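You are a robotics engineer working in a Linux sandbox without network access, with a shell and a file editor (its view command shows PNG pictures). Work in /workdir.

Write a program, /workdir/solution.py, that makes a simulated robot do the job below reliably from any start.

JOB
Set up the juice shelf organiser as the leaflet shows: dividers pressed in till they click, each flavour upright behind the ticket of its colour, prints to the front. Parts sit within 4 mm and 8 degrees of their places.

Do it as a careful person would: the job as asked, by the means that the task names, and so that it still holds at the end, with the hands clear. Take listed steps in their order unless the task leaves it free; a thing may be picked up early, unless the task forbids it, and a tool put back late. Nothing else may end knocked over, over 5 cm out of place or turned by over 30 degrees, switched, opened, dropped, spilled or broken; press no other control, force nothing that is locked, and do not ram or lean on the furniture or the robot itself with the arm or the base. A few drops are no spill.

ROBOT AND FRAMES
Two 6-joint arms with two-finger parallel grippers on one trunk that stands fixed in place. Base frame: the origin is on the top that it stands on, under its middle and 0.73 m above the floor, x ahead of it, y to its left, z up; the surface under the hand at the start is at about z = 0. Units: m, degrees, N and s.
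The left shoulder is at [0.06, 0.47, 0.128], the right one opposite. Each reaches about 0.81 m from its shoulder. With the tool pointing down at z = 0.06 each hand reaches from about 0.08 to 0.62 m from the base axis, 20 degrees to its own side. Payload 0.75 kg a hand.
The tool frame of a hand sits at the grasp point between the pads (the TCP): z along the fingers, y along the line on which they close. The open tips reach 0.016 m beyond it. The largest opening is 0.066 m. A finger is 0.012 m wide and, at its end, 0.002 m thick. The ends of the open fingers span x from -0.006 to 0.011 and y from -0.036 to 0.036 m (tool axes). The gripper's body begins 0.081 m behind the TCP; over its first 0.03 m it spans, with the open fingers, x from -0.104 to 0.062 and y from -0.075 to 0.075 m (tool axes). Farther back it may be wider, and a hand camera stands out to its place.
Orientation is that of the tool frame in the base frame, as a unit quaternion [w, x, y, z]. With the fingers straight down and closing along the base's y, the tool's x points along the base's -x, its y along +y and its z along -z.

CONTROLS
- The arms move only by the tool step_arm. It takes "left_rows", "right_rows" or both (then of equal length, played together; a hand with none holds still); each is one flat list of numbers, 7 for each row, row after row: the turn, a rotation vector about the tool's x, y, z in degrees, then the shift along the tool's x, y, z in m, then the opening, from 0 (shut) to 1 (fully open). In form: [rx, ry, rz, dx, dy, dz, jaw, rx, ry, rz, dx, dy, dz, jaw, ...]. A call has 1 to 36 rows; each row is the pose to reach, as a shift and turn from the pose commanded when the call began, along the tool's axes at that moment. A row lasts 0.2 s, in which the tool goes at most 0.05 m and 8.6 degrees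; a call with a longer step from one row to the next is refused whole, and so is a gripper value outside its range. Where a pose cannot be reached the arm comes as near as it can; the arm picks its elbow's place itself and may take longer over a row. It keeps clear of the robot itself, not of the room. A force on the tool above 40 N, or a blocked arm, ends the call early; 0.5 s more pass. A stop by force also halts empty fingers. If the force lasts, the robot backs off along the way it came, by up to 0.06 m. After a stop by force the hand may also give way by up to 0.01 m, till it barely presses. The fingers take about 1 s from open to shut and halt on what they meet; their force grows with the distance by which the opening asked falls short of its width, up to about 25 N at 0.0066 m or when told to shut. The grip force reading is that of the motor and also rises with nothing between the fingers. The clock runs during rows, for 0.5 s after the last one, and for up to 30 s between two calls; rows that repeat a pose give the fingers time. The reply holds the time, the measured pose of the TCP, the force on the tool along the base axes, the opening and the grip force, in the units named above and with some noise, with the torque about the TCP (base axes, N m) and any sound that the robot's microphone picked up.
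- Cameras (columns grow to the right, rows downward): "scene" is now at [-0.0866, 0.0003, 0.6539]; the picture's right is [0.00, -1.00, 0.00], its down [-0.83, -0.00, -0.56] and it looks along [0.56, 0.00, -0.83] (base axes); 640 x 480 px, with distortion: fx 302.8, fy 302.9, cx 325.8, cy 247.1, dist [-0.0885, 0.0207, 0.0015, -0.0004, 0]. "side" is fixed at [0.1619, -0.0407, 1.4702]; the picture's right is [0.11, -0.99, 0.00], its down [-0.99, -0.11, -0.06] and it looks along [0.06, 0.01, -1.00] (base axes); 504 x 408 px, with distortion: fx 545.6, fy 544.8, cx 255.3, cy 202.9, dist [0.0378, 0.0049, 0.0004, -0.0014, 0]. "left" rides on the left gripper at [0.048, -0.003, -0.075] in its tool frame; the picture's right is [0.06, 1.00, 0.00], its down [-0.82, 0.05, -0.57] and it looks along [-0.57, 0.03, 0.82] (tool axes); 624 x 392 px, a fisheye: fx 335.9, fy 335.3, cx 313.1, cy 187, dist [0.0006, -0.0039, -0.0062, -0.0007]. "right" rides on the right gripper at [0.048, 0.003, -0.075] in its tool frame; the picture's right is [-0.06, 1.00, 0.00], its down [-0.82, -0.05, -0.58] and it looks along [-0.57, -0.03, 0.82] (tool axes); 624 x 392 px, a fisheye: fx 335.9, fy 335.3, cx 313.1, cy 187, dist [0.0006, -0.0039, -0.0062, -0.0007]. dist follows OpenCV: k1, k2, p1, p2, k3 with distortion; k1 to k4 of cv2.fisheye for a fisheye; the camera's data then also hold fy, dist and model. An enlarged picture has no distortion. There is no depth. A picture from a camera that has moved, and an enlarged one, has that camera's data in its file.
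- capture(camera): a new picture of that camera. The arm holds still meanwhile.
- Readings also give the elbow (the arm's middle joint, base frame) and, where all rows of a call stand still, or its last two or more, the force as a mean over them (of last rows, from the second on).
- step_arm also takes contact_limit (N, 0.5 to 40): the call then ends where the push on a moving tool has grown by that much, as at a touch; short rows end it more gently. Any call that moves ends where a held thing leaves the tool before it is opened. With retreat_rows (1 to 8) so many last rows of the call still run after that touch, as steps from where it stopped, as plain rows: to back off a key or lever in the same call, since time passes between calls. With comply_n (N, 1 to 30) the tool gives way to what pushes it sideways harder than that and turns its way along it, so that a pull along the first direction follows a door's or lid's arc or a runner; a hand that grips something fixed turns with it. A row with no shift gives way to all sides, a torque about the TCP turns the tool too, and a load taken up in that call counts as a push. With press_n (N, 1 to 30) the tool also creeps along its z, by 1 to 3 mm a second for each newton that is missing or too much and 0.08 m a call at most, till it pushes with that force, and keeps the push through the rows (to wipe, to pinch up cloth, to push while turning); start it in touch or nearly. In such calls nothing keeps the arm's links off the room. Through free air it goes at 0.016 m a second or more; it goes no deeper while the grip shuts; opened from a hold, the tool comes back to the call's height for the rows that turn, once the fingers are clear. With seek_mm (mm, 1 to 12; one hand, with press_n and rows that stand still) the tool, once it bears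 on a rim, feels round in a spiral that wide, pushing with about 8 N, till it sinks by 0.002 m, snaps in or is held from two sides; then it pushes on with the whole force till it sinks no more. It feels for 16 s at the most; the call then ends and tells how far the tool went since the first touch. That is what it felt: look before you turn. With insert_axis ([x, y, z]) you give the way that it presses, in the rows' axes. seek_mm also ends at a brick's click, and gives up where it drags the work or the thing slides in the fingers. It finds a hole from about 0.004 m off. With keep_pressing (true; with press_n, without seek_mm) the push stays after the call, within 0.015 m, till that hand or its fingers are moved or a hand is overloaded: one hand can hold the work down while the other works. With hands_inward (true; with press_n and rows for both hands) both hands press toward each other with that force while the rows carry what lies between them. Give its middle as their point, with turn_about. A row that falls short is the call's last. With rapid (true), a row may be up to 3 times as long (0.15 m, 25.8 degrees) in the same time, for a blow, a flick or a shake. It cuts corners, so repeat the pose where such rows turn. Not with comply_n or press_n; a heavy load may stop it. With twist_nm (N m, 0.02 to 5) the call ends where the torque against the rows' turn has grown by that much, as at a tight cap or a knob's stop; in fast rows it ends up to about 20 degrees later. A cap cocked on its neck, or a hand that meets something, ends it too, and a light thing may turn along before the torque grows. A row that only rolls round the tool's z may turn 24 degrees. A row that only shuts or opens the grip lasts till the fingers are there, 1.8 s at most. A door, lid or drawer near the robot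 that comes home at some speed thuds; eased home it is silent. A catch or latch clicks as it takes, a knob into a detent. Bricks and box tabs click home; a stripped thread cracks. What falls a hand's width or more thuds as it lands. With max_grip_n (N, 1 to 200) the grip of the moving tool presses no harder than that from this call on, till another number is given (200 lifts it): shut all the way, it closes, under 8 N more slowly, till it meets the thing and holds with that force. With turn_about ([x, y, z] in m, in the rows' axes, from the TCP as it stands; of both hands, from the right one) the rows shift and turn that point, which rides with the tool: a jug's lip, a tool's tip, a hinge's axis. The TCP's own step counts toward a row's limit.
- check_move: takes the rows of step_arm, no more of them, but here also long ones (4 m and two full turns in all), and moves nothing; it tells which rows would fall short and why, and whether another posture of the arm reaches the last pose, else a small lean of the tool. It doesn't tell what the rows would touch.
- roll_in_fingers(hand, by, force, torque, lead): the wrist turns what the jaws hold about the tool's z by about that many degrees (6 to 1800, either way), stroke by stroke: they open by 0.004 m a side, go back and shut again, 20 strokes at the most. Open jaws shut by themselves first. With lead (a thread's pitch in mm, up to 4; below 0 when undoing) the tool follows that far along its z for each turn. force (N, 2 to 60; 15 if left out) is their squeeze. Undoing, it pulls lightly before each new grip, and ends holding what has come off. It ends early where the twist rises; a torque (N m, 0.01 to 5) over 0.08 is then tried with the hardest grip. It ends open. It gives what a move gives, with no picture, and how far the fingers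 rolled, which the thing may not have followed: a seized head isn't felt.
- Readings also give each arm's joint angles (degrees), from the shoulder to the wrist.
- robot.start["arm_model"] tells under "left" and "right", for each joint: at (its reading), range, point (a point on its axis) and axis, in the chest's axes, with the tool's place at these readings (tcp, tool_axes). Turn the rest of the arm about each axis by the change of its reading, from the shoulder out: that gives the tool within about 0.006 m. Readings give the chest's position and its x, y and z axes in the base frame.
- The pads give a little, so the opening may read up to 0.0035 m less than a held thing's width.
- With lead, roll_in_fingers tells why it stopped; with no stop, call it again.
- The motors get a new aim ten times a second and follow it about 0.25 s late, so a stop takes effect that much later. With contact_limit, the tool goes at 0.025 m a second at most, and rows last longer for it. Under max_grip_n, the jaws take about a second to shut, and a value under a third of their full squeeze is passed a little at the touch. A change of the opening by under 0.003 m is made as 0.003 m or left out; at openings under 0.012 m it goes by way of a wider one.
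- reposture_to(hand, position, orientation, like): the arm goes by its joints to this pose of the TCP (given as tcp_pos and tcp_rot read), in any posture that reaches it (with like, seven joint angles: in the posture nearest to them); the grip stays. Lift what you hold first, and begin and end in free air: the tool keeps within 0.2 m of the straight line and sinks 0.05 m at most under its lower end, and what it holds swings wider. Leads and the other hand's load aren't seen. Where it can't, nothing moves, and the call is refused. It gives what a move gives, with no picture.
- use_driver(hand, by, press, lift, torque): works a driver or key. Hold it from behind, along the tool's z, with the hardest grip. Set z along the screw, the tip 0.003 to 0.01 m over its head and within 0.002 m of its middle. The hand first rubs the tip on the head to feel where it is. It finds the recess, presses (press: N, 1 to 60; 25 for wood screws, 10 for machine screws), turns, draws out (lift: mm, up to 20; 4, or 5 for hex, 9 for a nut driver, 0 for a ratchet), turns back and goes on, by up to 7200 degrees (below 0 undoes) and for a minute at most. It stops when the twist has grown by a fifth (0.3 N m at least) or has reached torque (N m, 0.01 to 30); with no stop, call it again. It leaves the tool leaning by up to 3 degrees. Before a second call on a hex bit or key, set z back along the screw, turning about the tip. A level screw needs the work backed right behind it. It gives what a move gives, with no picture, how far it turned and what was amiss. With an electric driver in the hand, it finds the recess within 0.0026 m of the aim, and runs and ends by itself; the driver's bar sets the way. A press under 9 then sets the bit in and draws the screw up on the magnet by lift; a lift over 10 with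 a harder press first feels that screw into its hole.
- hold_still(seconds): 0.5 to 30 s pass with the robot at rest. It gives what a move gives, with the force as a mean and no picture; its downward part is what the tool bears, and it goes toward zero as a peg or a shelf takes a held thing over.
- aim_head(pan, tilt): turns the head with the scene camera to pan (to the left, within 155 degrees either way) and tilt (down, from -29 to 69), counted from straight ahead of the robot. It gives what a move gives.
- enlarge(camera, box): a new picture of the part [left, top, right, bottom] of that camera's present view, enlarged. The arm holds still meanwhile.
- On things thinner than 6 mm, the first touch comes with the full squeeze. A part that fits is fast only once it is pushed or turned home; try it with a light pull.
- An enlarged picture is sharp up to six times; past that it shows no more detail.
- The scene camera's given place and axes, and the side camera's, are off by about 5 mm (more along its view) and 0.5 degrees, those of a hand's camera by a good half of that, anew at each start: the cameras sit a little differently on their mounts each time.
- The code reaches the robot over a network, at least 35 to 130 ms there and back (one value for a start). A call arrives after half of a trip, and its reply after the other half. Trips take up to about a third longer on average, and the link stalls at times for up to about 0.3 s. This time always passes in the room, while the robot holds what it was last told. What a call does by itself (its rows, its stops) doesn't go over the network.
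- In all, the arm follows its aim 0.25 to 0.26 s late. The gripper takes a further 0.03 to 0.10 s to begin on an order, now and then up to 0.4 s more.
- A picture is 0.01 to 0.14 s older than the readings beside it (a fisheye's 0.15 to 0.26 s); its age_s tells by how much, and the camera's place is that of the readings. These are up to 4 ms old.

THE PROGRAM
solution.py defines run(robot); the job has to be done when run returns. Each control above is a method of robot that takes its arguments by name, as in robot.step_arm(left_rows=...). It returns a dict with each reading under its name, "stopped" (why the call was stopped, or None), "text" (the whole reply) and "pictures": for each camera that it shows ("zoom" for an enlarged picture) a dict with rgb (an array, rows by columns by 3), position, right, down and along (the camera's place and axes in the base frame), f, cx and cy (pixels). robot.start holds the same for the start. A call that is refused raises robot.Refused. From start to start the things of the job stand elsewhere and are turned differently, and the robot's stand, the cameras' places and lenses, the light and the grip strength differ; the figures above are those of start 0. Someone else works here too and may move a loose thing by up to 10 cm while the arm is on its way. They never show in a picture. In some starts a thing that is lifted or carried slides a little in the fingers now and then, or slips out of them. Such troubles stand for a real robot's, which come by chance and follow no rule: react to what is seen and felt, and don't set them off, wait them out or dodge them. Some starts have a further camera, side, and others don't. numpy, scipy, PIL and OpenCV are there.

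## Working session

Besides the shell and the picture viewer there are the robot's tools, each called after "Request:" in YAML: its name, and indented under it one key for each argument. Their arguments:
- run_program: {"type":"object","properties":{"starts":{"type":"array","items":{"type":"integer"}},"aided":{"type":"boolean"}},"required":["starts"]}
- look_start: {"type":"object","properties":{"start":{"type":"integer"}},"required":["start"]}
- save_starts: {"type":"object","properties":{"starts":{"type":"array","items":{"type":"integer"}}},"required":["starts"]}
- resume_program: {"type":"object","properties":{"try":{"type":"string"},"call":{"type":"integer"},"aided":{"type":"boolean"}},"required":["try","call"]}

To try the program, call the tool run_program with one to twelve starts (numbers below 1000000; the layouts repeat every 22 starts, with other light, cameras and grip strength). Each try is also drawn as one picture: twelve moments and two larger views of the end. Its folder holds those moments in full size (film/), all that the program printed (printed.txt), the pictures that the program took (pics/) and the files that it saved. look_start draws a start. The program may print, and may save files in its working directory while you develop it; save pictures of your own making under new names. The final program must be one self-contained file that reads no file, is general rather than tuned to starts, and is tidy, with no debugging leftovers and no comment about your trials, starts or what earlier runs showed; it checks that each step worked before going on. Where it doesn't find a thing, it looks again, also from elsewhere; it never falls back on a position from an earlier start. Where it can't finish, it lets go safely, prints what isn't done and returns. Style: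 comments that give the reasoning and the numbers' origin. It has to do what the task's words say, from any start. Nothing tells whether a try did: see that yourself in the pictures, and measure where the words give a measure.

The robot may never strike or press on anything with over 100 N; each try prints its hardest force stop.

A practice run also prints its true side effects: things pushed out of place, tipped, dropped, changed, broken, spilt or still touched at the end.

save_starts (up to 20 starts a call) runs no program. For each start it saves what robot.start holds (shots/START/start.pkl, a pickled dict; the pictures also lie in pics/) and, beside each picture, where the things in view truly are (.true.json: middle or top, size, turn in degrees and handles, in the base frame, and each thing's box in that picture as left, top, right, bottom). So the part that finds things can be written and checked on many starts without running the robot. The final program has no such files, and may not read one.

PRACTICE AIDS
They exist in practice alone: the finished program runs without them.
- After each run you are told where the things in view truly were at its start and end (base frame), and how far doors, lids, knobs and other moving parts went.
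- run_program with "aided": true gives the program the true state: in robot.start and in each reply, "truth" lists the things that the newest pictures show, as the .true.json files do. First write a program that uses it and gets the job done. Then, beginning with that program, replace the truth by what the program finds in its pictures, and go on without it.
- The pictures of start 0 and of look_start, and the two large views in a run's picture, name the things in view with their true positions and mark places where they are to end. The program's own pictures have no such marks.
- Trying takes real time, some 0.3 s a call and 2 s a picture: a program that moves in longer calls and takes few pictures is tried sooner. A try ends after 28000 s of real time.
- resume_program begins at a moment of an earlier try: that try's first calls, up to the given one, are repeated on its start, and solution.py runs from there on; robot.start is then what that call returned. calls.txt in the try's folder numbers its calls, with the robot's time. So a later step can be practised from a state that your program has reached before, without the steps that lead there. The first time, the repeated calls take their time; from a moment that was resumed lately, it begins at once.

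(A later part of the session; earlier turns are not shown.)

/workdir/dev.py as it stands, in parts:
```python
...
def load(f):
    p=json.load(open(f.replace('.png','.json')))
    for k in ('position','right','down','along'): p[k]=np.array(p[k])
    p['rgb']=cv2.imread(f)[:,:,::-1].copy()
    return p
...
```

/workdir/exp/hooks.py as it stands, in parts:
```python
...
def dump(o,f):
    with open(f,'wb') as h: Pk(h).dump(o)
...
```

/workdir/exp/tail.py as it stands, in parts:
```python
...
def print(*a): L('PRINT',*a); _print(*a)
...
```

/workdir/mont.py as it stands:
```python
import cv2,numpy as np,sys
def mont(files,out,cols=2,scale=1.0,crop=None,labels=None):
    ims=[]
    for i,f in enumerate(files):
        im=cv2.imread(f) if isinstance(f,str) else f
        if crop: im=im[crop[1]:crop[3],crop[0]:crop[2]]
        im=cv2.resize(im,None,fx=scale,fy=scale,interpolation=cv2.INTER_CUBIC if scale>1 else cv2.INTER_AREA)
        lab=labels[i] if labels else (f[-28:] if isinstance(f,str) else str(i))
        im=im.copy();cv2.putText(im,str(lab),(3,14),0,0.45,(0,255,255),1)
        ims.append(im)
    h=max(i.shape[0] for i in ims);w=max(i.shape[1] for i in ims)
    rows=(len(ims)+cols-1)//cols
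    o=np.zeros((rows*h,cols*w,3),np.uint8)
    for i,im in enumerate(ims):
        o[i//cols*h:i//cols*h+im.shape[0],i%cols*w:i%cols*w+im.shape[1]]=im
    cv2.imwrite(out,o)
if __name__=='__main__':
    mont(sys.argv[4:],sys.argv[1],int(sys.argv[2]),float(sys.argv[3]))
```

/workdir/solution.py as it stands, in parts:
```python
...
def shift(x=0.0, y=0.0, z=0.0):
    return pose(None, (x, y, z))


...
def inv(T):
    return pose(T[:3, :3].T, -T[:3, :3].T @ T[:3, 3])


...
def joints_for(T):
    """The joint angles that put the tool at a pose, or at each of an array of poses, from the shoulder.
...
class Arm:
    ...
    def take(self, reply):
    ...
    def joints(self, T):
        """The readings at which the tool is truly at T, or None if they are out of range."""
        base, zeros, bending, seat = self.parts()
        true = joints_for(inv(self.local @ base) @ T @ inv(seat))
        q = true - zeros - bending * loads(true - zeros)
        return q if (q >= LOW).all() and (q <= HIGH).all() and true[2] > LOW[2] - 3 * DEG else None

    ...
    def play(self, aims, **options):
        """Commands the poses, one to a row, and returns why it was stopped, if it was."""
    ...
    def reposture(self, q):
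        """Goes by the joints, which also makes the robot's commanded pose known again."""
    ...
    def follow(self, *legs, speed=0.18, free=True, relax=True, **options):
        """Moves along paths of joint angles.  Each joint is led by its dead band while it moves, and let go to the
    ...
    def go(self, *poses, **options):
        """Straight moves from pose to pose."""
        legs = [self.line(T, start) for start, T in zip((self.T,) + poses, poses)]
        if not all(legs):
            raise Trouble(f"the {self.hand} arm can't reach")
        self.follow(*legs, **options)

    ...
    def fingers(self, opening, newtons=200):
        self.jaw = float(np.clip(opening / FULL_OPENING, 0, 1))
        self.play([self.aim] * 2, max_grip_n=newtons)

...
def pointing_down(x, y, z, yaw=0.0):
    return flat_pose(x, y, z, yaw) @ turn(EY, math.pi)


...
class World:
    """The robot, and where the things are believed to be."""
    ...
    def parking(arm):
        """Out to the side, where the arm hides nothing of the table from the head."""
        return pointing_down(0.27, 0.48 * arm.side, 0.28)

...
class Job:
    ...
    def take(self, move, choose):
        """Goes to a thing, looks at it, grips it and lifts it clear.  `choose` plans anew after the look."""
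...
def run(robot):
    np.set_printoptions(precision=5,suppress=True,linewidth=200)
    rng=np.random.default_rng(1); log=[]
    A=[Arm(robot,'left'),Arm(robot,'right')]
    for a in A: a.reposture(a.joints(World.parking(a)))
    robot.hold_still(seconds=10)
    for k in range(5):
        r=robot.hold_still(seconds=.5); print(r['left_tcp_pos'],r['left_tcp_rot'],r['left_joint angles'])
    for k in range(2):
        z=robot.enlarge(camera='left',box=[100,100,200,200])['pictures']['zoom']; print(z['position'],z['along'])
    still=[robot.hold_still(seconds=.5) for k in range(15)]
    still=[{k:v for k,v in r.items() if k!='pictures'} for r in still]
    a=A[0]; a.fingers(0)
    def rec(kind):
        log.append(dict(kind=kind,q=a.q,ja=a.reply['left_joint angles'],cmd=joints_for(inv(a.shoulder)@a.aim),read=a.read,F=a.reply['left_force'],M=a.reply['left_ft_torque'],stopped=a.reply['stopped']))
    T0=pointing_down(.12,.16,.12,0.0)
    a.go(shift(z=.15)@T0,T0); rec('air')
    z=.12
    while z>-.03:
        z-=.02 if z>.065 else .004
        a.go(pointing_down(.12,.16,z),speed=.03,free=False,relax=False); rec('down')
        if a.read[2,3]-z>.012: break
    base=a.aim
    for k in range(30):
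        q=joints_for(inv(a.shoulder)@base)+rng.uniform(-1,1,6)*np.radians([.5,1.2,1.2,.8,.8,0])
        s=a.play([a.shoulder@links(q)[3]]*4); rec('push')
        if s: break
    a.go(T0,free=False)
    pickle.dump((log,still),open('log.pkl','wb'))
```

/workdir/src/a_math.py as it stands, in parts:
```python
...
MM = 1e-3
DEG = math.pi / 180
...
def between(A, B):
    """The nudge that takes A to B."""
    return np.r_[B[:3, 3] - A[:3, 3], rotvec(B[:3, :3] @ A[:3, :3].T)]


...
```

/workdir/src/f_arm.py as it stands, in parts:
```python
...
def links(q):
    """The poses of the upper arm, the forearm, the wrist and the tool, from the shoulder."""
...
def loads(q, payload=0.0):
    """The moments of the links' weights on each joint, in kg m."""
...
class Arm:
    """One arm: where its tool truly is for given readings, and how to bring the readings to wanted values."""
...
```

```bash
cd /workdir && python3 - <<'E'
import json
for s in (20,):
    t=json.load(open(f'/workdir/shots/{s}/pics/000_scene.true.json'))
    t=t if isinstance(t,list) else t.get('things',t)
    print(s,[(x['name'][:8],[round(v,2) for v in x.get('centre',[0,0,0])[:2]]) for x in t if 'centre' in x])
E
```

```text
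20 [('lane dec', [0.24, -0.01]), ('back sto', [0.44, 0.13]), ('back sto', [0.27, 0.18]), ('back sto', [0.27, 0.29]), ('guava sh', [0.21, 0.23]), ('litchi s', [0.21, 0.38]), ('orange s', [0.21, 0.3]), ('guava dr', [0.27, -0.34]), ('litchi d', [0.18, -0.32]), ('orange d', [0.18, -0.23]), ('guava dr', [0.38, -0.39]), ('litchi d', [0.29, -0.22]), ('orange d', [0.47, -0.38]), ('lane div', [0.39, 0.41]), ('lane div', [0.39, 0.37]), ('lane div', [0.39, 0.34])]
```

```bash
cd /workdir && sed -i 's/a=A\[0\]; a.fingers(0)/a=A[1]; a.fingers(0)/; s/left_joint angles'"'"'\],cmd/right_joint angles'"'"'],cmd/; s/a.reply\[.left_force.\]/a.reply["right_force"]/; s/a.reply\[.left_ft_torque.\]/a.reply["right_ft_torque"]/; s/pointing_down(.12,.16/pointing_down(.42,-.1/g' solution.py && tail -22 solution.py | cut -c1-200
```

```text
        r=robot.hold_still(seconds=.5); print(r['left_tcp_pos'],r['left_tcp_rot'],r['left_joint angles'])
    for k in range(2):
        z=robot.enlarge(camera='left',box=[100,100,200,200])['pictures']['zoom']; print(z['position'],z['along'])
    still=[robot.hold_still(seconds=.5) for k in range(15)]
    still=[{k:v for k,v in r.items() if k!='pictures'} for r in still]
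    a=A[1]; a.fingers(0)
    def rec(kind):
        log.append(dict(kind=kind,q=a.q,ja=a.reply['right_joint angles'],cmd=joints_for(inv(a.shoulder)@a.aim),read=a.read,F=a.reply["right_force"],M=a.reply["right_ft_torque"],stopped=a.reply['stoppe
    T0=pointing_down(.42,-.1,.12,0.0)
    a.go(shift(z=.15)@T0,T0); rec('air')
    z=.12
    while z>-.03:
        z-=.02 if z>.065 else .004
        a.go(pointing_down(.42,-.1,z),speed=.03,free=False,relax=False); rec('down')
        if a.read[2,3]-z>.012: break
    base=a.aim
    for k in range(30):
        q=joints_for(inv(a.shoulder)@base)+rng.uniform(-1,1,6)*np.radians([.5,1.2,1.2,.8,.8,0])
        s=a.play([a.shoulder@links(q)[3]]*4); rec('push')
        if s: break
    a.go(T0,free=False)
    pickle.dump((log,still),open('log.pkl','wb'))
```

Request:
run_program:
  starts: [20]
  aided: true

```text
start 20: the program crashed; ended at 40 s after 26 calls; force stops 0; side effects: none; picture: runs/019_start20/film.png
truly, at the start (base frame, m): lane deck middle [0.237, -0.007, 0.008], turned 95.0 degrees; back stop middle [0.436, 0.126, 0.018], turned 121.0 degrees; back stop middle [0.267, 0.182, 0.044], turned 110.0 degrees; back stop middle [0.268, 0.295, 0.044], turned 116.0 degrees; guava shelf ticket middle [0.215, 0.23, 0.031], turned -90.0 degrees; litchi shelf ticket middle [0.215, 0.38, 0.031], turned -90.0 degrees; orange shelf ticket middle [0.215, 0.305, 0.031], turned -90.0 degrees; guava drink carton middle [0.269, -0.337, 0.068], turned -48.0 degrees; litchi drink carton middle [0.178, -0.321, 0.068], turned -125.0 degrees; orange drink carton middle [0.18, -0.234, 0.068], turned 30.0 degrees; guava drink carton middle [0.383, -0.392, 0.068], turned 124.0 degrees; litchi drink carton middle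 [0.287, -0.221, 0.068], turned -42.0 degrees; orange drink carton middle [0.465, -0.376, 0.068], turned -155.0 degrees; lane divider middle [0.385, 0.41, 0.034], turned -90.0 degrees; lane divider middle [0.385, 0.374, 0.034], turned -90.0 degrees; lane divider middle [0.385, 0.338, 0.034], turned -90.0 degrees
truly, at the end (base frame, m): lane deck middle [0.237, -0.007, 0.008], turned 95.0 degrees; back stop middle [0.436, 0.126, 0.018], turned 121.0 degrees; back stop middle [0.267, 0.182, 0.044], turned 110.0 degrees; back stop middle [0.268, 0.295, 0.044], turned 116.0 degrees; guava shelf ticket middle [0.215, 0.23, 0.031], turned -90.0 degrees; litchi shelf ticket middle [0.215, 0.38, 0.031], turned -90.0 degrees; orange shelf ticket middle [0.215, 0.305, 0.031], turned -90.0 degrees; guava drink carton middle [0.269, -0.337, 0.068], turned -48.0 degrees; litchi drink carton middle [0.178, -0.321, 0.068], turned -125.0 degrees; orange drink carton middle [0.18, -0.234, 0.068], turned 30.0 degrees; guava drink carton middle [0.383, -0.392, 0.068], turned 124.0 degrees; litchi drink carton middle [0.287, -0.221, 0.068], turned -42.0 degrees; orange drink carton middle [0.465, -0.376, 0.068], turned -155.0 degrees; lane divider middle [0.385, 0.41, 0.034], turned -90.0 degrees; lane divider middle [0.385, 0.374, 0.034], turned -90.0 degrees; lane divider middle [0.385, 0.338, 0.034], turned -90.0 degrees
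[0.2716, 0.4802, 0.2788] [-0.005, -0.002, 1.0, 0.0] [-2.7, -26.6, 0.0, 106.0, 0.0, 101.3, -2.6]
[0.2715, 0.4802, 0.2788] [-0.005, -0.002, 1.0, 0.0] [-2.7, -26.6, 0.0, 106.0, 0.0, 101.3, -2.6]
[0.2715, 0.4802, 0.2788] [-0.004, -0.002, 1.0, 0.0] [-2.7, -26.7, 0.0, 106.0, 0.0, 101.3, -2.6]
[0.2714, 0.4802, 0.2788] [-0.004, -0.002, 1.0, 0.0] [-2.7, -26.7, 0.0, 106.0, 0.0, 101.3, -2.6]
[0.2714, 0.4802, 0.2789] [-0.004, -0.002, 1.0, 0.0] [-2.7, -26.7, 0.0, 106.0, 0.0, 101.2, -2.6]
[0.2242 0.4768 0.3555] [ 0.5675  0.0365 -0.8226]
[0.2242 0.4768 0.3556] [ 0.5675  0.0365 -0.8226]
Traceback (most recent call last):
  File "solution.py", line 2503, in run
    a.go(shift(z=.15)@T0,T0); rec('air')
    ~~~~^^^^^^^^^^^^^^^^^^^^
  File "solution.py", line 1436, in go
    raise Trouble(f"the {self.hand} arm can't reach")
<run_path>.Trouble: the right arm can't reach
```

```bash
cd /workdir && sed -n 4,9p runs/018_start20/calls.txt | cut -c1-420; cat > exp/f6.py <<'E'
from dev import *
np.set_printoptions(precision=2,suppress=True,linewidth=200)
for s in (20,2):
  log=pickle.load(open(f'runs/018_start{s}/log.pkl','rb'))
  for h in ('left','right'):
    Lg=[l for l in log if l['hand']==h][:-1]
    e=np.array([l['cmd']-l['q']+Arm.SAG*loads(l['q']) for l in Lg])/DEG; way=np.array([l['way'] for l in Lg])
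    ok=(np.abs(way[:,[0,1,2,4]])>.99).all(1)
    r=np.zeros_like(e)
    for k in range(6):
        A=np.c_[np.ones(len(e)),way[:,k]]; m=np.abs(way[:,k])>.99; c=np.linalg.lstsq(A[m],e[m,k],rcond=None)[0]; r[:,k]=e[:,k]-A@c
    d=np.array([between(links(l['q'])[3],links(l['q']+x*DEG)[3])/U for l,x in zip(Lg,r)])
    print(s,h,ok.sum(),'joint sd',r[ok].std(0),'cart sd',d[ok].std(0))
    if s==20 and h=='left':
        for l,x in zip(Lg,d): print(l['kind'][:5],x[:3],end=' ')
        print()
E
./py exp/f6.py
```

```text
4 10.7 s step_arm
5 12.5 s step_arm
6 14.4 s step_arm
7 16.2 s step_arm
8 18.1 s step_arm
9 19.9 s step_arm
20 left 22 joint sd [0.07 0.13 0.25 0.08 0.23 0.11] cart sd [0.54 0.45 0.98 0.13 0.08 0.13]
long [ 0.48 -0.13 -0.55] small [ 0.84 -0.22 -0.71] small [ 0.15 -0.38 -1.09] small [ 0.69 -0.16 -0.96] small [ 0.52 -0.59 -0.1 ] small [-0.05 -0.24 -0.74] small [ 0.32 -0.63  0.56] small [-0.15 -0.12 -0.18] small [0.37 0.77 0.43] small [ 0.6   0.43 -0.51] small [ 1.38  0.38 -0.24] small [-0.89  1.03  0.11] small [0.76 0.31 0.09] small [0.08 1.22 0.01] small [-0.79 -0.28  0.32] up [ 0.5   0.19 -1.28] down [ 0.01 -0.3   1.69] down2 [ 0.58 -0.25  0.03] up [ 0.24  0.05 -0.08] down [0.4  0.05 0.4 ] down2 [ 0.43 -0.2  -0.44] up [ 0.18  0.13 -0.09] down [-0.05 -0.5   0.09] down2 [-0.64 -0.22 -0.73] up [-0.5  -0.11 -2.68] down [-0.08 -0.2  -0.15] down2 [-0.09 -0.12  0.12] up [-0.99  0.01  0.99] down [-0.64  0.44  0.97] down2 [-0.11  0.09 -0.45] up [0.08 0.22 1.23] down [-0.32 -0.6   2.04] down2 [ 0.46 -0.45  0.74] up [-0.89 -0.21  1.13] down [-0.78 -0.17  0.27] down2 [-0.38  0.24  0.06] up [-1.46  0.16 -0.07] down [-0.57 -0.07 -0.28] down2 [ 0.56 -0.22 -1.54] 
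20 right 34 joint sd [0.1  0.13 0.16 0.11 0.15 0.19] cart sd [0.52 0.46 0.55 0.11 0.14 0.16]
2 left 25 joint sd [0.09 0.12 0.31 0.12 0.3  0.17] cart sd [0.58 0.67 1.1  0.19 0.11 0.17]
2 right 25 joint sd [0.12 0.13 0.15 0.08 0.15 0.14] cart sd [0.54 0.73 0.8  0.09 0.11 0.1 ]
```

```bash
cd /workdir && cat src/*.py > solution.py && cat >> solution.py <<'E'
import pickle
def run(robot):
    np.set_printoptions(precision=1,suppress=True,linewidth=200)
    rng=np.random.default_rng(1); log=[]
    A=[Arm(robot,'left'),Arm(robot,'right')]
    for a in A: a.reposture(a.joints(World.parking(a)))
    a=A[1]; a.fingers(0)
    def rec(kind):
        log.append(dict(kind=kind,q=a.q,ja=a.reply['right_joint angles'],cmd=joints_for(inv(a.shoulder)@a.aim),read=a.read,F=a.reply["right_force"],M=a.reply["right_ft_torque"],stopped=a.reply['stopped']))
    T0=pointing_down(.40,-.1,.12,0.0)
    try:
        a.follow([a.joints(shift(z=.1)@T0)],[a.joints(T0)]); rec('air')
        robot.hold_still(seconds=20)
        for k in range(8): a.take(robot.hold_still(seconds=1)); rec('hold')
        for k in range(8): a.play([a.aim]*5); rec('zero')
        for k in range(12): a.play([shift(x=(-1)**k*.00005)@a.aim]*5); rec('tiny')
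        for k in range(12): a.play([shift(x=.005)@a.aim]+[a.aim]*6); rec('back')
        z=.12
        while z>-.03:
            z-=.02 if z>.065 else .004
            a.go(pointing_down(.40,-.1,z),speed=.03,free=False,relax=False); rec('down')
            if a.read[2,3]-z>.012: break
        base=a.aim
        for k in range(30):
            q=joints_for(inv(a.shoulder)@base)+rng.uniform(-1,1,6)*np.radians([.5,1.2,1.2,.8,.8,0])
            s=a.play([a.shoulder@links(q)[3]]*4); rec('push')
            if s: break
        a.go(T0,free=False)
    finally: pickle.dump(log,open('log.pkl','wb'))
E
```

```text
(no output)
```

Request:
run_program:
  starts: [20]
  aided: true

```text
start 20: the program ran to its end; ended at 145 s after 65 calls; force stops 1, the hardest at 40 N; side effects: none; picture: runs/020_start20/film.png
truly, at the start (base frame, m): lane deck middle [0.237, -0.007, 0.008], turned 95.0 degrees; back stop middle [0.436, 0.126, 0.018], turned 121.0 degrees; back stop middle [0.267, 0.182, 0.044], turned 110.0 degrees; back stop middle [0.268, 0.295, 0.044], turned 116.0 degrees; guava shelf ticket middle [0.215, 0.23, 0.031], turned -90.0 degrees; litchi shelf ticket middle [0.215, 0.38, 0.031], turned -90.0 degrees; orange shelf ticket middle [0.215, 0.305, 0.031], turned -90.0 degrees; guava drink carton middle [0.269, -0.337, 0.068], turned -48.0 degrees; litchi drink carton middle [0.178, -0.321, 0.068], turned -125.0 degrees; orange drink carton middle [0.18, -0.234, 0.068], turned 30.0 degrees; guava drink carton middle [0.383, -0.392, 0.068], turned 124.0 degrees; litchi drink carton middle [0.287, -0.221, 0.068], turned -42.0 degrees; orange drink carton middle [0.465, -0.376, 0.068], turned -155.0 degrees; lane divider middle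 [0.385, 0.41, 0.034], turned -90.0 degrees; lane divider middle [0.385, 0.374, 0.034], turned -90.0 degrees; lane divider middle [0.385, 0.338, 0.034], turned -90.0 degrees
truly, at the end (base frame, m): lane deck middle [0.237, -0.007, 0.008], turned 95.0 degrees; back stop middle [0.436, 0.126, 0.018], turned 121.0 degrees; back stop middle [0.267, 0.182, 0.044], turned 110.0 degrees; back stop middle [0.268, 0.295, 0.044], turned 116.0 degrees; guava shelf ticket middle [0.215, 0.23, 0.031], turned -90.0 degrees; litchi shelf ticket middle [0.215, 0.38, 0.031], turned -90.0 degrees; orange shelf ticket middle [0.215, 0.305, 0.031], turned -90.0 degrees; guava drink carton middle [0.269, -0.337, 0.068], turned -48.0 degrees; litchi drink carton middle [0.178, -0.321, 0.068], turned -125.0 degrees; orange drink carton middle [0.18, -0.234, 0.068], turned 30.0 degrees; guava drink carton middle [0.383, -0.392, 0.068], turned 124.0 degrees; litchi drink carton middle [0.287, -0.221, 0.068], turned -42.0 degrees; orange drink carton middle [0.465, -0.376, 0.068], turned -155.0 degrees; lane divider middle [0.385, 0.41, 0.034], turned -90.0 degrees; lane divider middle [0.385, 0.374, 0.034], turned -90.0 degrees; lane divider middle [0.385, 0.338, 0.034], turned -90.0 degrees
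```

```bash
cd /workdir && cat > exp/f7.py <<'E'
from dev import *
np.set_printoptions(precision=1,suppress=True,linewidth=200)
log=pickle.load(open(sorted(glob.glob('runs/*_start20/log.pkl'))[-1],'rb'))
for kind in ('hold','zero','tiny','back'):
    Lg=[l for l in log if l['kind']==kind]
    F=np.array([l['F'] for l in Lg]); P=np.array([l['read'][:3,3] for l in Lg])/MM
    print(kind,'F sd',F.std(0).round(2),'P sd',P.std(0).round(2)); print('  Fx',F[:,0],'Fz',F[:,2]); print('  x',P[:,0]-400,'y',P[:,1]+100,'z',P[:,2]-120)
def jac(q):
    T=links(q)[3]; return np.array([between(T,links(q+d)[3])/1e-5 for d in 1e-5*np.eye(6)]).T
Lg=[l for l in log if l['kind'] in('push','down')]
e=np.array([l['cmd']-l['q']+Arm.SAG*loads(l['q']) for l in Lg])/DEG; tau=np.array([jac(l['q']).T@np.r_[l['F'],l['M']] for l in Lg])
np.set_printoptions(precision=2)
for k in range(6):
    c=np.polyfit(tau[:,k],e[:,k],1); print(k,'deg/Nm',c,'resid deg %.2f'%np.std(e[:,k]-np.polyval(c,tau[:,k])),'tau sd %.2f'%tau[:,k].std())
for l in Lg[:16]: print(l['kind'],l['read'][:3,3]/MM,l['F'],l['stopped'])
E
./py exp/f7.py
```

```text
hold F sd [0.9 0.9 0.5] P sd [0.1 0.1 0.2]
  Fx [1.5 1.4 1.  0.1 1.1 3.3 2.3 2.4] Fz [-0.3 -0.2 -0.4  0.3 -0.8  0.3  0.7  0.2]
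  x [-0.3 -0.3 -0.2 -0.2 -0.2  0.  -0.1 -0.1] y [0.5 0.5 0.5 0.5 0.5 0.4 0.4 0.4] z [0.1 0.2 0.3 0.4 0.5 0.6 0.6 0.6]
zero F sd [0.5 0.3 0.2] P sd [0.  0.  0.2]
  Fx [1.9 2.1 1.2 1.5 1.3 1.4 1.5 0.4] Fz [-0.4  0.4 -0.1  0.   0.3 -0.2  0.1  0.2]
  x [-0.2 -0.2 -0.2 -0.2 -0.2 -0.2 -0.3 -0.3] y [0.3 0.3 0.3 0.3 0.3 0.3 0.3 0.3] z [0.6 0.7 0.8 0.8 0.9 1.  1.  1.1]
tiny F sd [0.5 0.5 0.5] P sd [0.1 0.2 0.2]
  Fx [1.5 0.3 2.1 0.3 1.6 1.2 0.9 1.3 1.  1.1 0.5 0.7] Fz [-0.2  0.1  0.5  0.2  0.6 -0.8  0.5 -0.1  0.   0.6 -0.6 -0.3]
  x [-0.4 -0.4 -0.4 -0.4 -0.4 -0.4 -0.4 -0.4 -0.4 -0.4 -0.2 -0.2] y [0.1 0.1 0.1 0.1 0.2 0.2 0.2 0.2 0.2 0.2 0.6 0.6] z [1.2 1.2 1.3 1.4 1.4 1.5 1.6 1.6 1.7 1.7 1.5 1.6]
back F sd [1.1 1.4 0.7] P sd [0.5 0.3 0.8]
  Fx [2.  4.1 3.4 4.3 3.7 0.6 1.6 2.5 3.2 4.1 2.8 4.5] Fz [1.7 3.2 2.6 2.  2.6 1.5 1.1 2.2 2.1 3.6 1.4 2. ]
  x [1.8 1.4 2.3 1.6 1.7 1.9 2.4 2.5 1.4 1.2 1.6 0.9] y [ 0.7 -0.1  0.1 -0.5  0.   0.4  0.5  0.7  0.4  0.1  0.2 -0.1] z [5.3 4.3 4.6 3.2 3.5 3.9 5.  5.4 3.7 3.2 3.7 3.2]
0 deg/Nm [-0.07 -0.05] resid deg 0.06 tau sd 0.34
1 deg/Nm [-0.14  0.82] resid deg 0.28 tau sd 3.09
2 deg/Nm [-0.11  0.23] resid deg 0.25 tau sd 1.65
3 deg/Nm [-0.14  0.25] resid deg 0.09 tau sd 0.10
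4 deg/Nm [-0.39 -0.21] resid deg 0.40 tau sd 0.78
5 deg/Nm [-2.01 -0.19] resid deg 0.26 tau sd 0.04
down [ 400.4 -100.5  101.8] [0.6, 1.5, 3.5] None
down [400.6 -99.8  81.5] [1.4, 0.6, 3.5] None
down [400.7 -99.7  62. ] [1.2, 1.1, 2.9] None
down [400.7 -99.4  58.5] [0.3, -0.3, 3.9] None
down [400.6 -99.9  54.1] [-0.2, 0.3, 3.5] None
down [ 400.  -100.4   49.8] [-0.6, -0.1, 2.5] None
down [400.6 -99.9  45.1] [0.5, 0.0, 3.2] None
down [ 400.4 -100.2   41.4] [0.7, 2.0, 3.0] None
down [ 400.  -100.7   37. ] [-5.8, -5.7, 1.1] None
down [ 400.3 -100.3   34.3] [0.0, 0.4, 3.5] None
down [ 400.4 -100.5   29.7] [1.3, 1.7, 2.5] None
down [ 399.9 -101.1   24.1] [-7.4, -7.1, 0.9] None
down [ 400.4 -100.3   21.2] [-0.8, 1.0, 3.4] None
down [ 400.4 -100.6   17.6] [2.0, 1.7, 3.2] None
down [ 400.4 -100.4   15.7] [0.6, -1.0, 8.1] None
down [ 400.4 -100.4   15.6] [-0.7, -2.3, 16.3] None
```

```bash
cd /workdir && cat >> exp/f7.py <<'E'
print('-----')
for l,x,t in list(zip(Lg,e,tau))[7:]: print(l['kind'],l['read'][:3,3]/MM,l['F'],'e',x[:5],'tau',t[:5],(l['stopped'] or '')[:10])
E
./py exp/f7.py | sed -n '/-----/,$p'
```

```text
-----
down [ 400.4 -100.2   41.4] [0.7, 2.0, 3.0] e [-0.1   1.27 -0.06  0.24  0.33] tau [ 0.41 -1.48 -1.24  0.17 -0.2 ] 
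down [ 400.  -100.7   37. ] [-5.8, -5.7, 1.1] e [-0.08  0.98  0.02  0.3  -0.39] tau [0.22 0.31 2.28 0.09 1.75] 
down [ 400.3 -100.3   34.3] [0.0, 0.4, 3.5] e [-0.12  1.31  0.05  0.32  0.09] tau [ 0.15 -1.57 -0.86  0.06  0.16] 
down [ 400.4 -100.5   29.7] [1.3, 1.7, 2.5] e [-0.13  1.28 -0.03  0.32  0.19] tau [ 0.07 -1.26 -1.16  0.06 -0.22] 
down [ 399.9 -101.1   24.1] [-7.4, -7.1, 0.9] e [-0.1   0.88  0.04  0.29 -0.45] tau [0.33 0.76 3.09 0.09 2.2 ] 
down [ 400.4 -100.3   21.2] [-0.8, 1.0, 3.4] e [-0.06  0.9   0.57  0.3  -0.5 ] tau [ 0.68 -1.54 -0.82  0.2   0.15] 
down [ 400.4 -100.6   17.6] [2.0, 1.7, 3.2] e [-0.06  0.98  0.52  0.3  -0.53] tau [-0.19 -1.66 -1.47 -0.02 -0.29] 
down [ 400.4 -100.4   15.7] [0.6, -1.0, 8.1] e [-0.01  1.23  0.49  0.31 -0.59] tau [-0.65 -3.84 -1.93 -0.17  0.26] 
down [ 400.4 -100.4   15.6] [-0.7, -2.3, 16.3] e [-0.01  1.55  0.71  0.31 -1.14] tau [-0.6  -7.56 -3.42 -0.15  0.82] 
down [ 400.4 -100.4   15.6] [-2.9, -3.6, 21.1] e [-0.01  1.99  0.73  0.32 -1.44] tau [-0.2  -9.57 -3.84 -0.08  1.43] 
down [ 400.3 -100.4   15.6] [-4.9, -5.4, 24.2] e [ 0.03  2.57  0.51  0.15 -1.46] tau [ -0.04 -10.72  -3.76   0.09   2.04] 
push [400.3 -98.2  16.1] [0.2, -0.6, -0.1] e [-0.02 -0.06 -0.08  0.    0.09] tau [-0.34 -0.14 -0.1  -0.   -0.16] stopped in
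```

```bash
cd /workdir && cat > exp/f8.py <<'E'
from dev import *
def jac(q):
    T=links(q)[3]; return np.array([between(T,links(q+d)[3])/1e-5 for d in 1e-5*np.eye(6)]).T
for C in ([.1,.173,.087,.41,.41,1],[.1,.14,.11,.39,.39,1],[.1,.2,.2,.45,.45,1]):
  for r,z in ((.5,.016),(.47,.05),(.55,.05)):
    q=joints_for(pointing_down(r,0,z-.128)); J=jac(q); S=(J@np.diag(np.radians(C))@J.T)[:3,:3]
    print(r,z,'force for 16 mm down',np.linalg.solve(S,[0,0,-.016]),'shift for 24 N',S@[0,0,-24]/MM)
E
./py exp/f8.py; grep -n "lower\|PRINT" runs/016_start2/log.txt | cut -c1-170 | head -40
```

```text
0.5 0.016 force for 16 mm down [ 14.89   0.   -23.57] shift for 24 N [ -7.26  -0.   -20.88]
0.47 0.05 force for 16 mm down [ 13.07   0.   -24.48] shift for 24 N [ -5.84  -0.   -18.8 ]
0.55 0.05 force for 16 mm down [ 10.76   0.   -17.77] shift for 24 N [ -5.79  -0.   -25.11]
0.5 0.016 force for 16 mm down [ 17.23   0.   -28.12] shift for 24 N [ -7.33  -0.   -18.15]
0.47 0.05 force for 16 mm down [ 15.69   0.   -29.17] shift for 24 N [ -6.17  -0.   -16.49]
0.55 0.05 force for 16 mm down [ 12.8   0.  -21.1] shift for 24 N [ -5.91  -0.   -21.78]
0.5 0.016 force for 16 mm down [ 14.36   0.   -20.42] shift for 24 N [-12.06  -0.   -27.29]
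0.47 0.05 force for 16 mm down [ 13.27   0.   -20.93] shift for 24 N [-10.39  -0.   -24.93]
0.55 0.05 force for 16 mm down [ 11.12   0.   -15.07] shift for 24 N [ -9.76  -0.   -32.68]
8:48 127 PRINT Looking again: the fingers don't get to the deck
23:97 230 PRINT Looking again: stopped in row 10 (left hand): the force on the tool passed its limit at 46 N (the readings are from after the stop); the commanded pose is
28:127 276  lower divider False [128.1 5.4 4.0] lean 4 [-0.4 3.8 13.2 1.6 0.4 -0.0]
32:142 306 PRINT Looking again: stopped in row 10 (left hand): the force on the tool passed its limit at 44 N (the readings are from after the stop); the commanded pose i
38:168 343  lower divider True [128.1 5.4 4.0] lean 6 [0.3 0.6 -0.0 0.2 -0.1 -0.2]
49:191 395  lower divider True [194.3 10.2 4.0] lean 1 [0.6 0.9 0.6 0.2 -0.2 -0.1]
60:219 459 PRINT Looking again: stopped in row 11 (left hand): the force on the tool passed its limit at 47 N (the readings are from after the stop); the commanded pose i
66:244 494  lower divider True [260.9 11.9 4.0] lean 2 [0.3 0.6 0.4 0.1 0.2 -0.2]
76:273 556  lower divider False [327.8 16.5 4.0] lean 11 [0.4 -1.7 9.8 -1.0 -0.3 0.7]
79:287 582  lower divider False [327.8 16.6 4.0] lean 11 [0.6 -1.7 10.2 -0.9 -0.1 0.6]
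83:304 617 PRINT Looking again: stopped in row 13 (left hand): the force on the tool passed its limit at 43 N (the readings are from after the stop); the commanded pose i
88:337 671  lower divider False [328.4 14.3 4.0] lean 11 [0.0 -9.0 6.6 -3.0 -0.9 -0.1]
91:353 702  lower divider False [328.9 14.1 4.0] lean 6 [0.2 -1.6 10.0 -1.1 -0.4 0.2]
94:369 732  lower divider False [328.9 14.0 4.0] lean 6 [0.2 -1.3 10.0 -0.7 -0.1 0.6]
95:370 735 PRINT Looking again: the divider doesn't go in
101:395 770  lower divider True [329.3 13.1 4.0] lean 5 [-0.9 0.2 0.6 -0.4 -0.2 0.1]
110:421 828  lower back stop True [161.2 42.3 5.5] lean 0 [0.3 -1.6 0.4 -0.2 0.1 0.1]
119:451 893  lower back stop True [228.0 45.8 5.5] lean 2 [-1.0 -3.1 -2.6 -1.1 -0.2 0.5]
128:481 957  lower back stop True [293.5 49.5 5.5] lean 0 [-0.7 -1.6 -0.1 -0.5 0.1 0.1]
138:507 1014  lower guava ticket False [165.7 -60.2 4.0] lean 1 [-0.6 -1.2 15.9 -1.1 -0.2 -0.5]
143:528 1054  lower guava ticket True [165.8 -59.2 4.0] lean 1 [0.6 -1.0 -0.3 -1.0 -0.3 0.1]
155:561 1123  lower litchi ticket False [232.5 -56.6 4.0] lean 2 [1.8 -4.1 16.5 -2.0 -0.5 -0.2]
160:580 1158  lower litchi ticket False [232.5 -55.9 4.0] lean 1 [1.3 -3.7 11.0 -1.2 -0.4 0.0]
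163:600 1202  lower litchi ticket True [231.9 -55.8 4.0] lean 2 [2.0 -2.9 -2.3 -1.5 -0.6 -0.1]
173:629 1258  lower litchi ticket True [232.2 -58.3 4.0] lean 1 [0.9 -0.6 2.0 -0.3 -0.1 -0.1]
183:656 1318  lower orange ticket True [299.0 -54.4 4.0] lean 9 [2.2 -0.6 -0.2 -0.2 -0.3 0.2]
194:687 1390  lower guava carton True [165.3 4.5 16.0] lean 1 [-0.5 0.4 -2.2 -0.1 -0.1 0.2]
197:691 1394 PRINT Looking again: the back guava carton didn't stay
206:723 1450  lower guava carton True [163.1 4.2 16.0] lean 1 [-0.2 -0.8 -0.4 -0.0 -0.0 -0.2]
216:751 1507  lower guava carton True [163.0 4.7 16.0] lean 1 [0.1 -0.4 -0.4 -0.2 0.2 0.0]
226:779 1563  lower guava carton True [162.9 4.5 16.0] lean 1 [1.2 0.1 -0.4 0.0 -0.3 0.1]
235:807 1632  lower litchi carton True [230.9 11.6 16.0] lean 1 [0.2 0.5 0.1 0.1 -0.1 -0.0]
245:834 1688  lower litchi carton True [230.9 7.4 16.0] lean 1 [-0.1 -0.8 -1.2 -0.2 0.1 0.0]
248:838 1692 PRINT Looking again: the back litchi carton didn't stay
264:873 1744 PRINT Looking again: can't see how the litchi carton sits in the fingers
277:901 1786 PRINT Looking again: can't see how the litchi carton sits in the fingers
290:929 1822 PRINT Looking again: can't see how the litchi carton sits in the fingers
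303:957 1856 PRINT Looking again: can't see how the litchi carton sits in the fingers
316:985 1892 PRINT Looking again: can't see how the litchi carton sits in the fingers
317:985 1892 PRINT Not done: ['back litchi carton', 'back orange carton', 'front guava carton', 'front litchi carton', 'front orange carton']
```

```bash
cd /workdir && grep -h "in_hand" runs/016_start2/log.txt | cut -c1-120 | awk 'NR>9' ; grep -h "in_hand" runs/016_start20/log.txt | cut -c1-120 | tail -14; sed -n '/^def best_of/,/^def /p;/^def evidence/,/^def /p' src/d_find.py
```

```text
291 586  in_hand divider [-0.1 -0.9 0.5 -0.0 0.2 0.0] share 0.67 views 2 open 2.7
322 635  in_hand divider [0.0 0.0 0.2 -2.3 -0.1 -0.0] share 0.71 views 2 open 2.7
341 676  in_hand divider [0.1 -1.8 0.7 -2.5 -0.0 0.0] share 0.70 views 2 open 2.7
357 706  in_hand divider [0.1 -0.1 0.5 0.2 -0.1 0.0] share 0.70 views 2 open 2.7
386 750  in_hand divider [0.1 -0.7 -0.1 -0.4 -0.2 -0.0] share 0.70 views 2 open 2.7
410 803  in_hand back stop [-0.4 0.0 2.3 -0.0 0.3 -0.2] share 0.48 views 2 open 2.7
437 862  in_hand back stop [-1.8 0.2 -1.3 0.2 0.7 0.8] share 0.56 views 2 open 2.7
469 931  in_hand back stop [-1.1 0.0 0.6 -0.2 0.4 0.3] share 0.57 views 2 open 2.7
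495 987  in_hand guava ticket [-1.0 -0.4 6.4 -0.0 -0.1 0.1] share 0.59 views 2 open 2.7
511 1019  in_hand guava ticket [2.1 0.5 -6.2 0.0 0.5 -0.1] share 0.68 views 2 open 2.7
514 1022  in_hand guava ticket [-0.2 -0.1 0.2 -0.0 -0.3 0.1] share 0.66 views 2 open 2.7
546 1093  in_hand litchi ticket [-0.4 -0.1 3.7 0.1 -0.2 0.1] share 0.60 views 2 open 2.7
549 1096  in_hand litchi ticket [0.1 0.1 -0.5 -0.0 0.5 0.0] share 0.64 views 2 open 2.7
565 1128  in_hand litchi ticket [2.2 0.5 -6.5 0.1 0.1 -0.3] share 0.64 views 2 open 2.7
568 1131  in_hand litchi ticket [-0.4 -0.2 2.5 -0.0 -0.7 0.2] share 0.64 views 2 open 2.7
584 1163  in_hand litchi ticket [-0.1 0.1 -0.4 0.1 -0.0 0.1] share 0.63 views 2 open 2.7
616 1228  in_hand litchi ticket [2.3 0.2 -2.6 0.2 -0.0 -0.0] share 0.58 views 2 open 2.7
646 1294  in_hand orange ticket [3.3 0.4 -1.1 0.3 -1.3 -0.2] share 0.60 views 2 open 2.7
671 1356  in_hand guava carton [-3.5 0.9 -4.2 -0.0 1.7 1.1] share 0.28 views 2 open 43.7
674 1359  in_hand guava carton [1.2 0.1 -0.6 0.1 -0.6 -1.2] share 0.23 views 2 open 43.7
713 1424  in_hand guava carton [2.7 -0.0 0.6 -0.0 -1.4 0.3] share 0.38 views 2 open 43.7
740 1480  in_hand guava carton [2.4 0.6 2.3 -0.0 -1.2 0.2] share 0.36 views 2 open 43.7
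767 1534  in_hand guava carton [2.9 -0.1 2.0 -0.2 -1.5 -0.1] share 0.36 views 2 open 43.7
795 1601  in_hand litchi carton [3.1 -0.6 1.8 0.1 -1.5 -0.9] share 0.33 views 2 open 44.5
822 1658  in_hand litchi carton [2.8 0.9 1.8 -0.1 -1.4 -0.4] share 0.46 views 2 open 44.5
861 1727  in_hand litchi carton [0.0 0.0 0.0 0.0 0.0 0.0] share 0.14 views 2 open 44.5
864 1731  in_hand litchi carton [0.0 0.0 0.0 0.0 0.0 0.0] share 0.11 views 2 open 44.5
867 1736  in_hand litchi carton [0.0 0.0 0.0 0.0 0.0 0.0] share 0.08 views 2 open 44.5
870 1740  in_hand litchi carton [0.0 0.0 0.0 0.0 0.0 0.0] share 0.02 views 2 open 44.5
873 1744  in_hand litchi carton [0.0 0.0 0.0 0.0 0.0 0.0] share 0.02 views 2 open 44.5
889 1769  in_hand litchi carton [0.0 0.0 0.0 0.0 0.0 0.0] share 0.02 views 2 open 44.5
892 1774  in_hand litchi carton [0.0 0.0 0.0 0.0 0.0 0.0] share 0.01 views 2 open 44.5
895 1778  in_hand litchi carton [0.0 0.0 0.0 0.0 0.0 0.0] share 0.11 views 2 open 44.5
898 1782  in_hand litchi carton [0.0 0.0 0.0 0.0 0.0 0.0] share 0.02 views 2 open 44.5
901 1786  in_hand litchi carton [0.0 0.0 0.0 0.0 0.0 0.0] share -0.00 views 2 open 44.5
917 1804  in_hand litchi carton [0.0 0.0 0.0 0.0 0.0 0.0] share 0.04 views 2 open 44.5
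920 1809  in_hand litchi carton [0.0 0.0 0.0 0.0 0.0 0.0] share 0.02 views 2 open 44.5
923 1813  in_hand litchi carton [0.0 0.0 0.0 0.0 0.0 0.0] share 0.03 views 2 open 44.5
926 1817  in_hand litchi carton [0.0 0.0 0.0 0.0 0.0 0.0] share 0.05 views 2 open 44.5
929 1822  in_hand litchi carton [0.0 0.0 0.0 0.0 0.0 0.0] share 0.03 views 2 open 44.5
945 1839  in_hand litchi carton [0.0 0.0 0.0 0.0 0.0 0.0] share 0.05 views 2 open 44.5
948 1844  in_hand litchi carton [0.0 0.0 0.0 0.0 0.0 0.0] share 0.04 views 2 open 44.5
951 1848  in_hand litchi carton [0.0 0.0 0.0 0.0 0.0 0.0] share 0.01 views 2 open 44.5
954 1852  in_hand litchi carton [0.0 0.0 0.0 0.0 0.0 0.0] share -0.04 views 2 open 44.5
957 1856  in_hand litchi carton [0.0 0.0 0.0 0.0 0.0 0.0] share -0.01 views 2 open 44.5
973 1875  in_hand litchi carton [0.0 0.0 0.0 0.0 0.0 0.0] share 0.09 views 2 open 44.5
976 1879  in_hand litchi carton [0.0 0.0 0.0 0.0 0.0 0.0] share 0.01 views 2 open 44.5
979 1883  in_hand litchi carton [0.0 0.0 0.0 0.0 0.0 0.0] share 0.05 views 2 open 44.5
982 1888  in_hand litchi carton [0.0 0.0 0.0 0.0 0.0 0.0] share -0.00 views 2 open 44.5
985 1892  in_hand litchi carton [0.0 0.0 0.0 0.0 0.0 0.0] share 0.00 views 2 open 44.5
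420 807  in_hand divider [-0.3 6.5 0.1 8.9 0.6 -1.5] share 0.36 views 2 open 2.9
423 815  in_hand divider [0.1 -8.3 -7.4 -12.1 2.3 1.7] share 0.32 views 2 open 2.9
426 823  in_hand divider [1.2 -1.0 -3.8 -1.4 -0.1 0.7] share 0.32 views 2 open 2.9
468 897  in_hand divider [1.0 0.2 -1.9 0.5 -1.0 -0.0] share 0.67 views 2 open 2.9
492 951  in_hand divider [2.1 -0.9 0.2 0.1 -2.4 -0.0] share 0.73 views 2 open 2.9
507 980  in_hand divider [1.3 0.2 1.5 0.2 -1.2 -0.0] share 0.69 views 2 open 2.9
517 999  in_hand divider [-0.6 -2.2 -1.7 -3.5 0.4 0.4] share 0.49 views 2 open 2.9
541 1036  in_hand divider [-0.5 -1.0 -1.6 -1.5 0.5 -0.0] share 0.53 views 2 open 2.9
553 1060  in_hand divider [-2.4 -1.2 0.7 -1.6 2.8 0.1] share 0.79 views 2 open 2.9
580 1121  in_hand divider [1.7 -0.7 -4.5 -0.4 -1.9 0.1] share 0.69 views 2 open 2.9
610 1170  in_hand divider [1.6 1.9 0.8 3.5 -1.8 -0.4] share 0.52 views 2 open 2.9
626 1203  in_hand divider [-2.0 -1.2 2.2 -2.4 2.5 0.3] share 0.59 views 2 open 2.9
655 1250  in_hand divider [1.0 2.0 -5.4 3.6 -1.4 -0.3] share 0.60 views 2 open 2.9
671 1282  in_hand divider [-2.5 -0.8 0.3 -1.3 2.8 0.2] share 0.83 views 2 open 2.9
def evidence(views, body, others):
    """How much the pictures speak for a loose thing's pose, and that as a share of the most that they could."""
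    total = most = 0.0
    for view in views:
        line = Outline(view, body, others, gap=3)
        if len(line):
            chance = np.where(line.plain, CHANCE_PLAIN, CHANCE_CREASE)
            within = max(1.3, 0.4 * MM * view.f / np.linalg.norm(body.middle - view.T[:3, 3]))
            total += line.length @ (line.met(within) - chance)
            most += line.length @ (1 - chance)
            if body.tint and body.shape in (CARTON, STOP):
                agreed, seen = tint_agreement(view, body, others)
                sights, _, _, areas = aspects(body.shape)
                area = seen * TINT_WORTH * areas[(sights @ body.T[:3, :3].T @ (view.T[:3, 3] - body.middle)).argmax()]
                total, most = total + area * (agreed - 0.5), most + area * 0.5
    return total, total / (most + 0.02)


def unsteadiness(body, supports):
def best_of(views, body, starts, others, beliefs, reaches=(10, 6, 4, 3, 3)):
    """Fits a body's edges from each of some poses, and leaves it at the best fit, whose share is returned.
    Its tint isn't used: close up, faces mirror what is around them."""
    others, found = [b for b in others if b is not body], []
    for T in starts:
        trial = Body(body.shape, T)
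        held_to = beliefs(trial)
        align(views, [trial], others, [trial], held_to, reaches, most=250)
        total, share = evidence(views, trial, others)
        doubt = sum(np.sum(errors(trial.T) ** 2) for _, errors in held_to)
        found.append((total - 1.5 * MM * doubt, share, trial.T))
    _, share, body.T = max(found, key=lambda f: f[0])
    return share


def turn_dot_back(view, carton, others):
```

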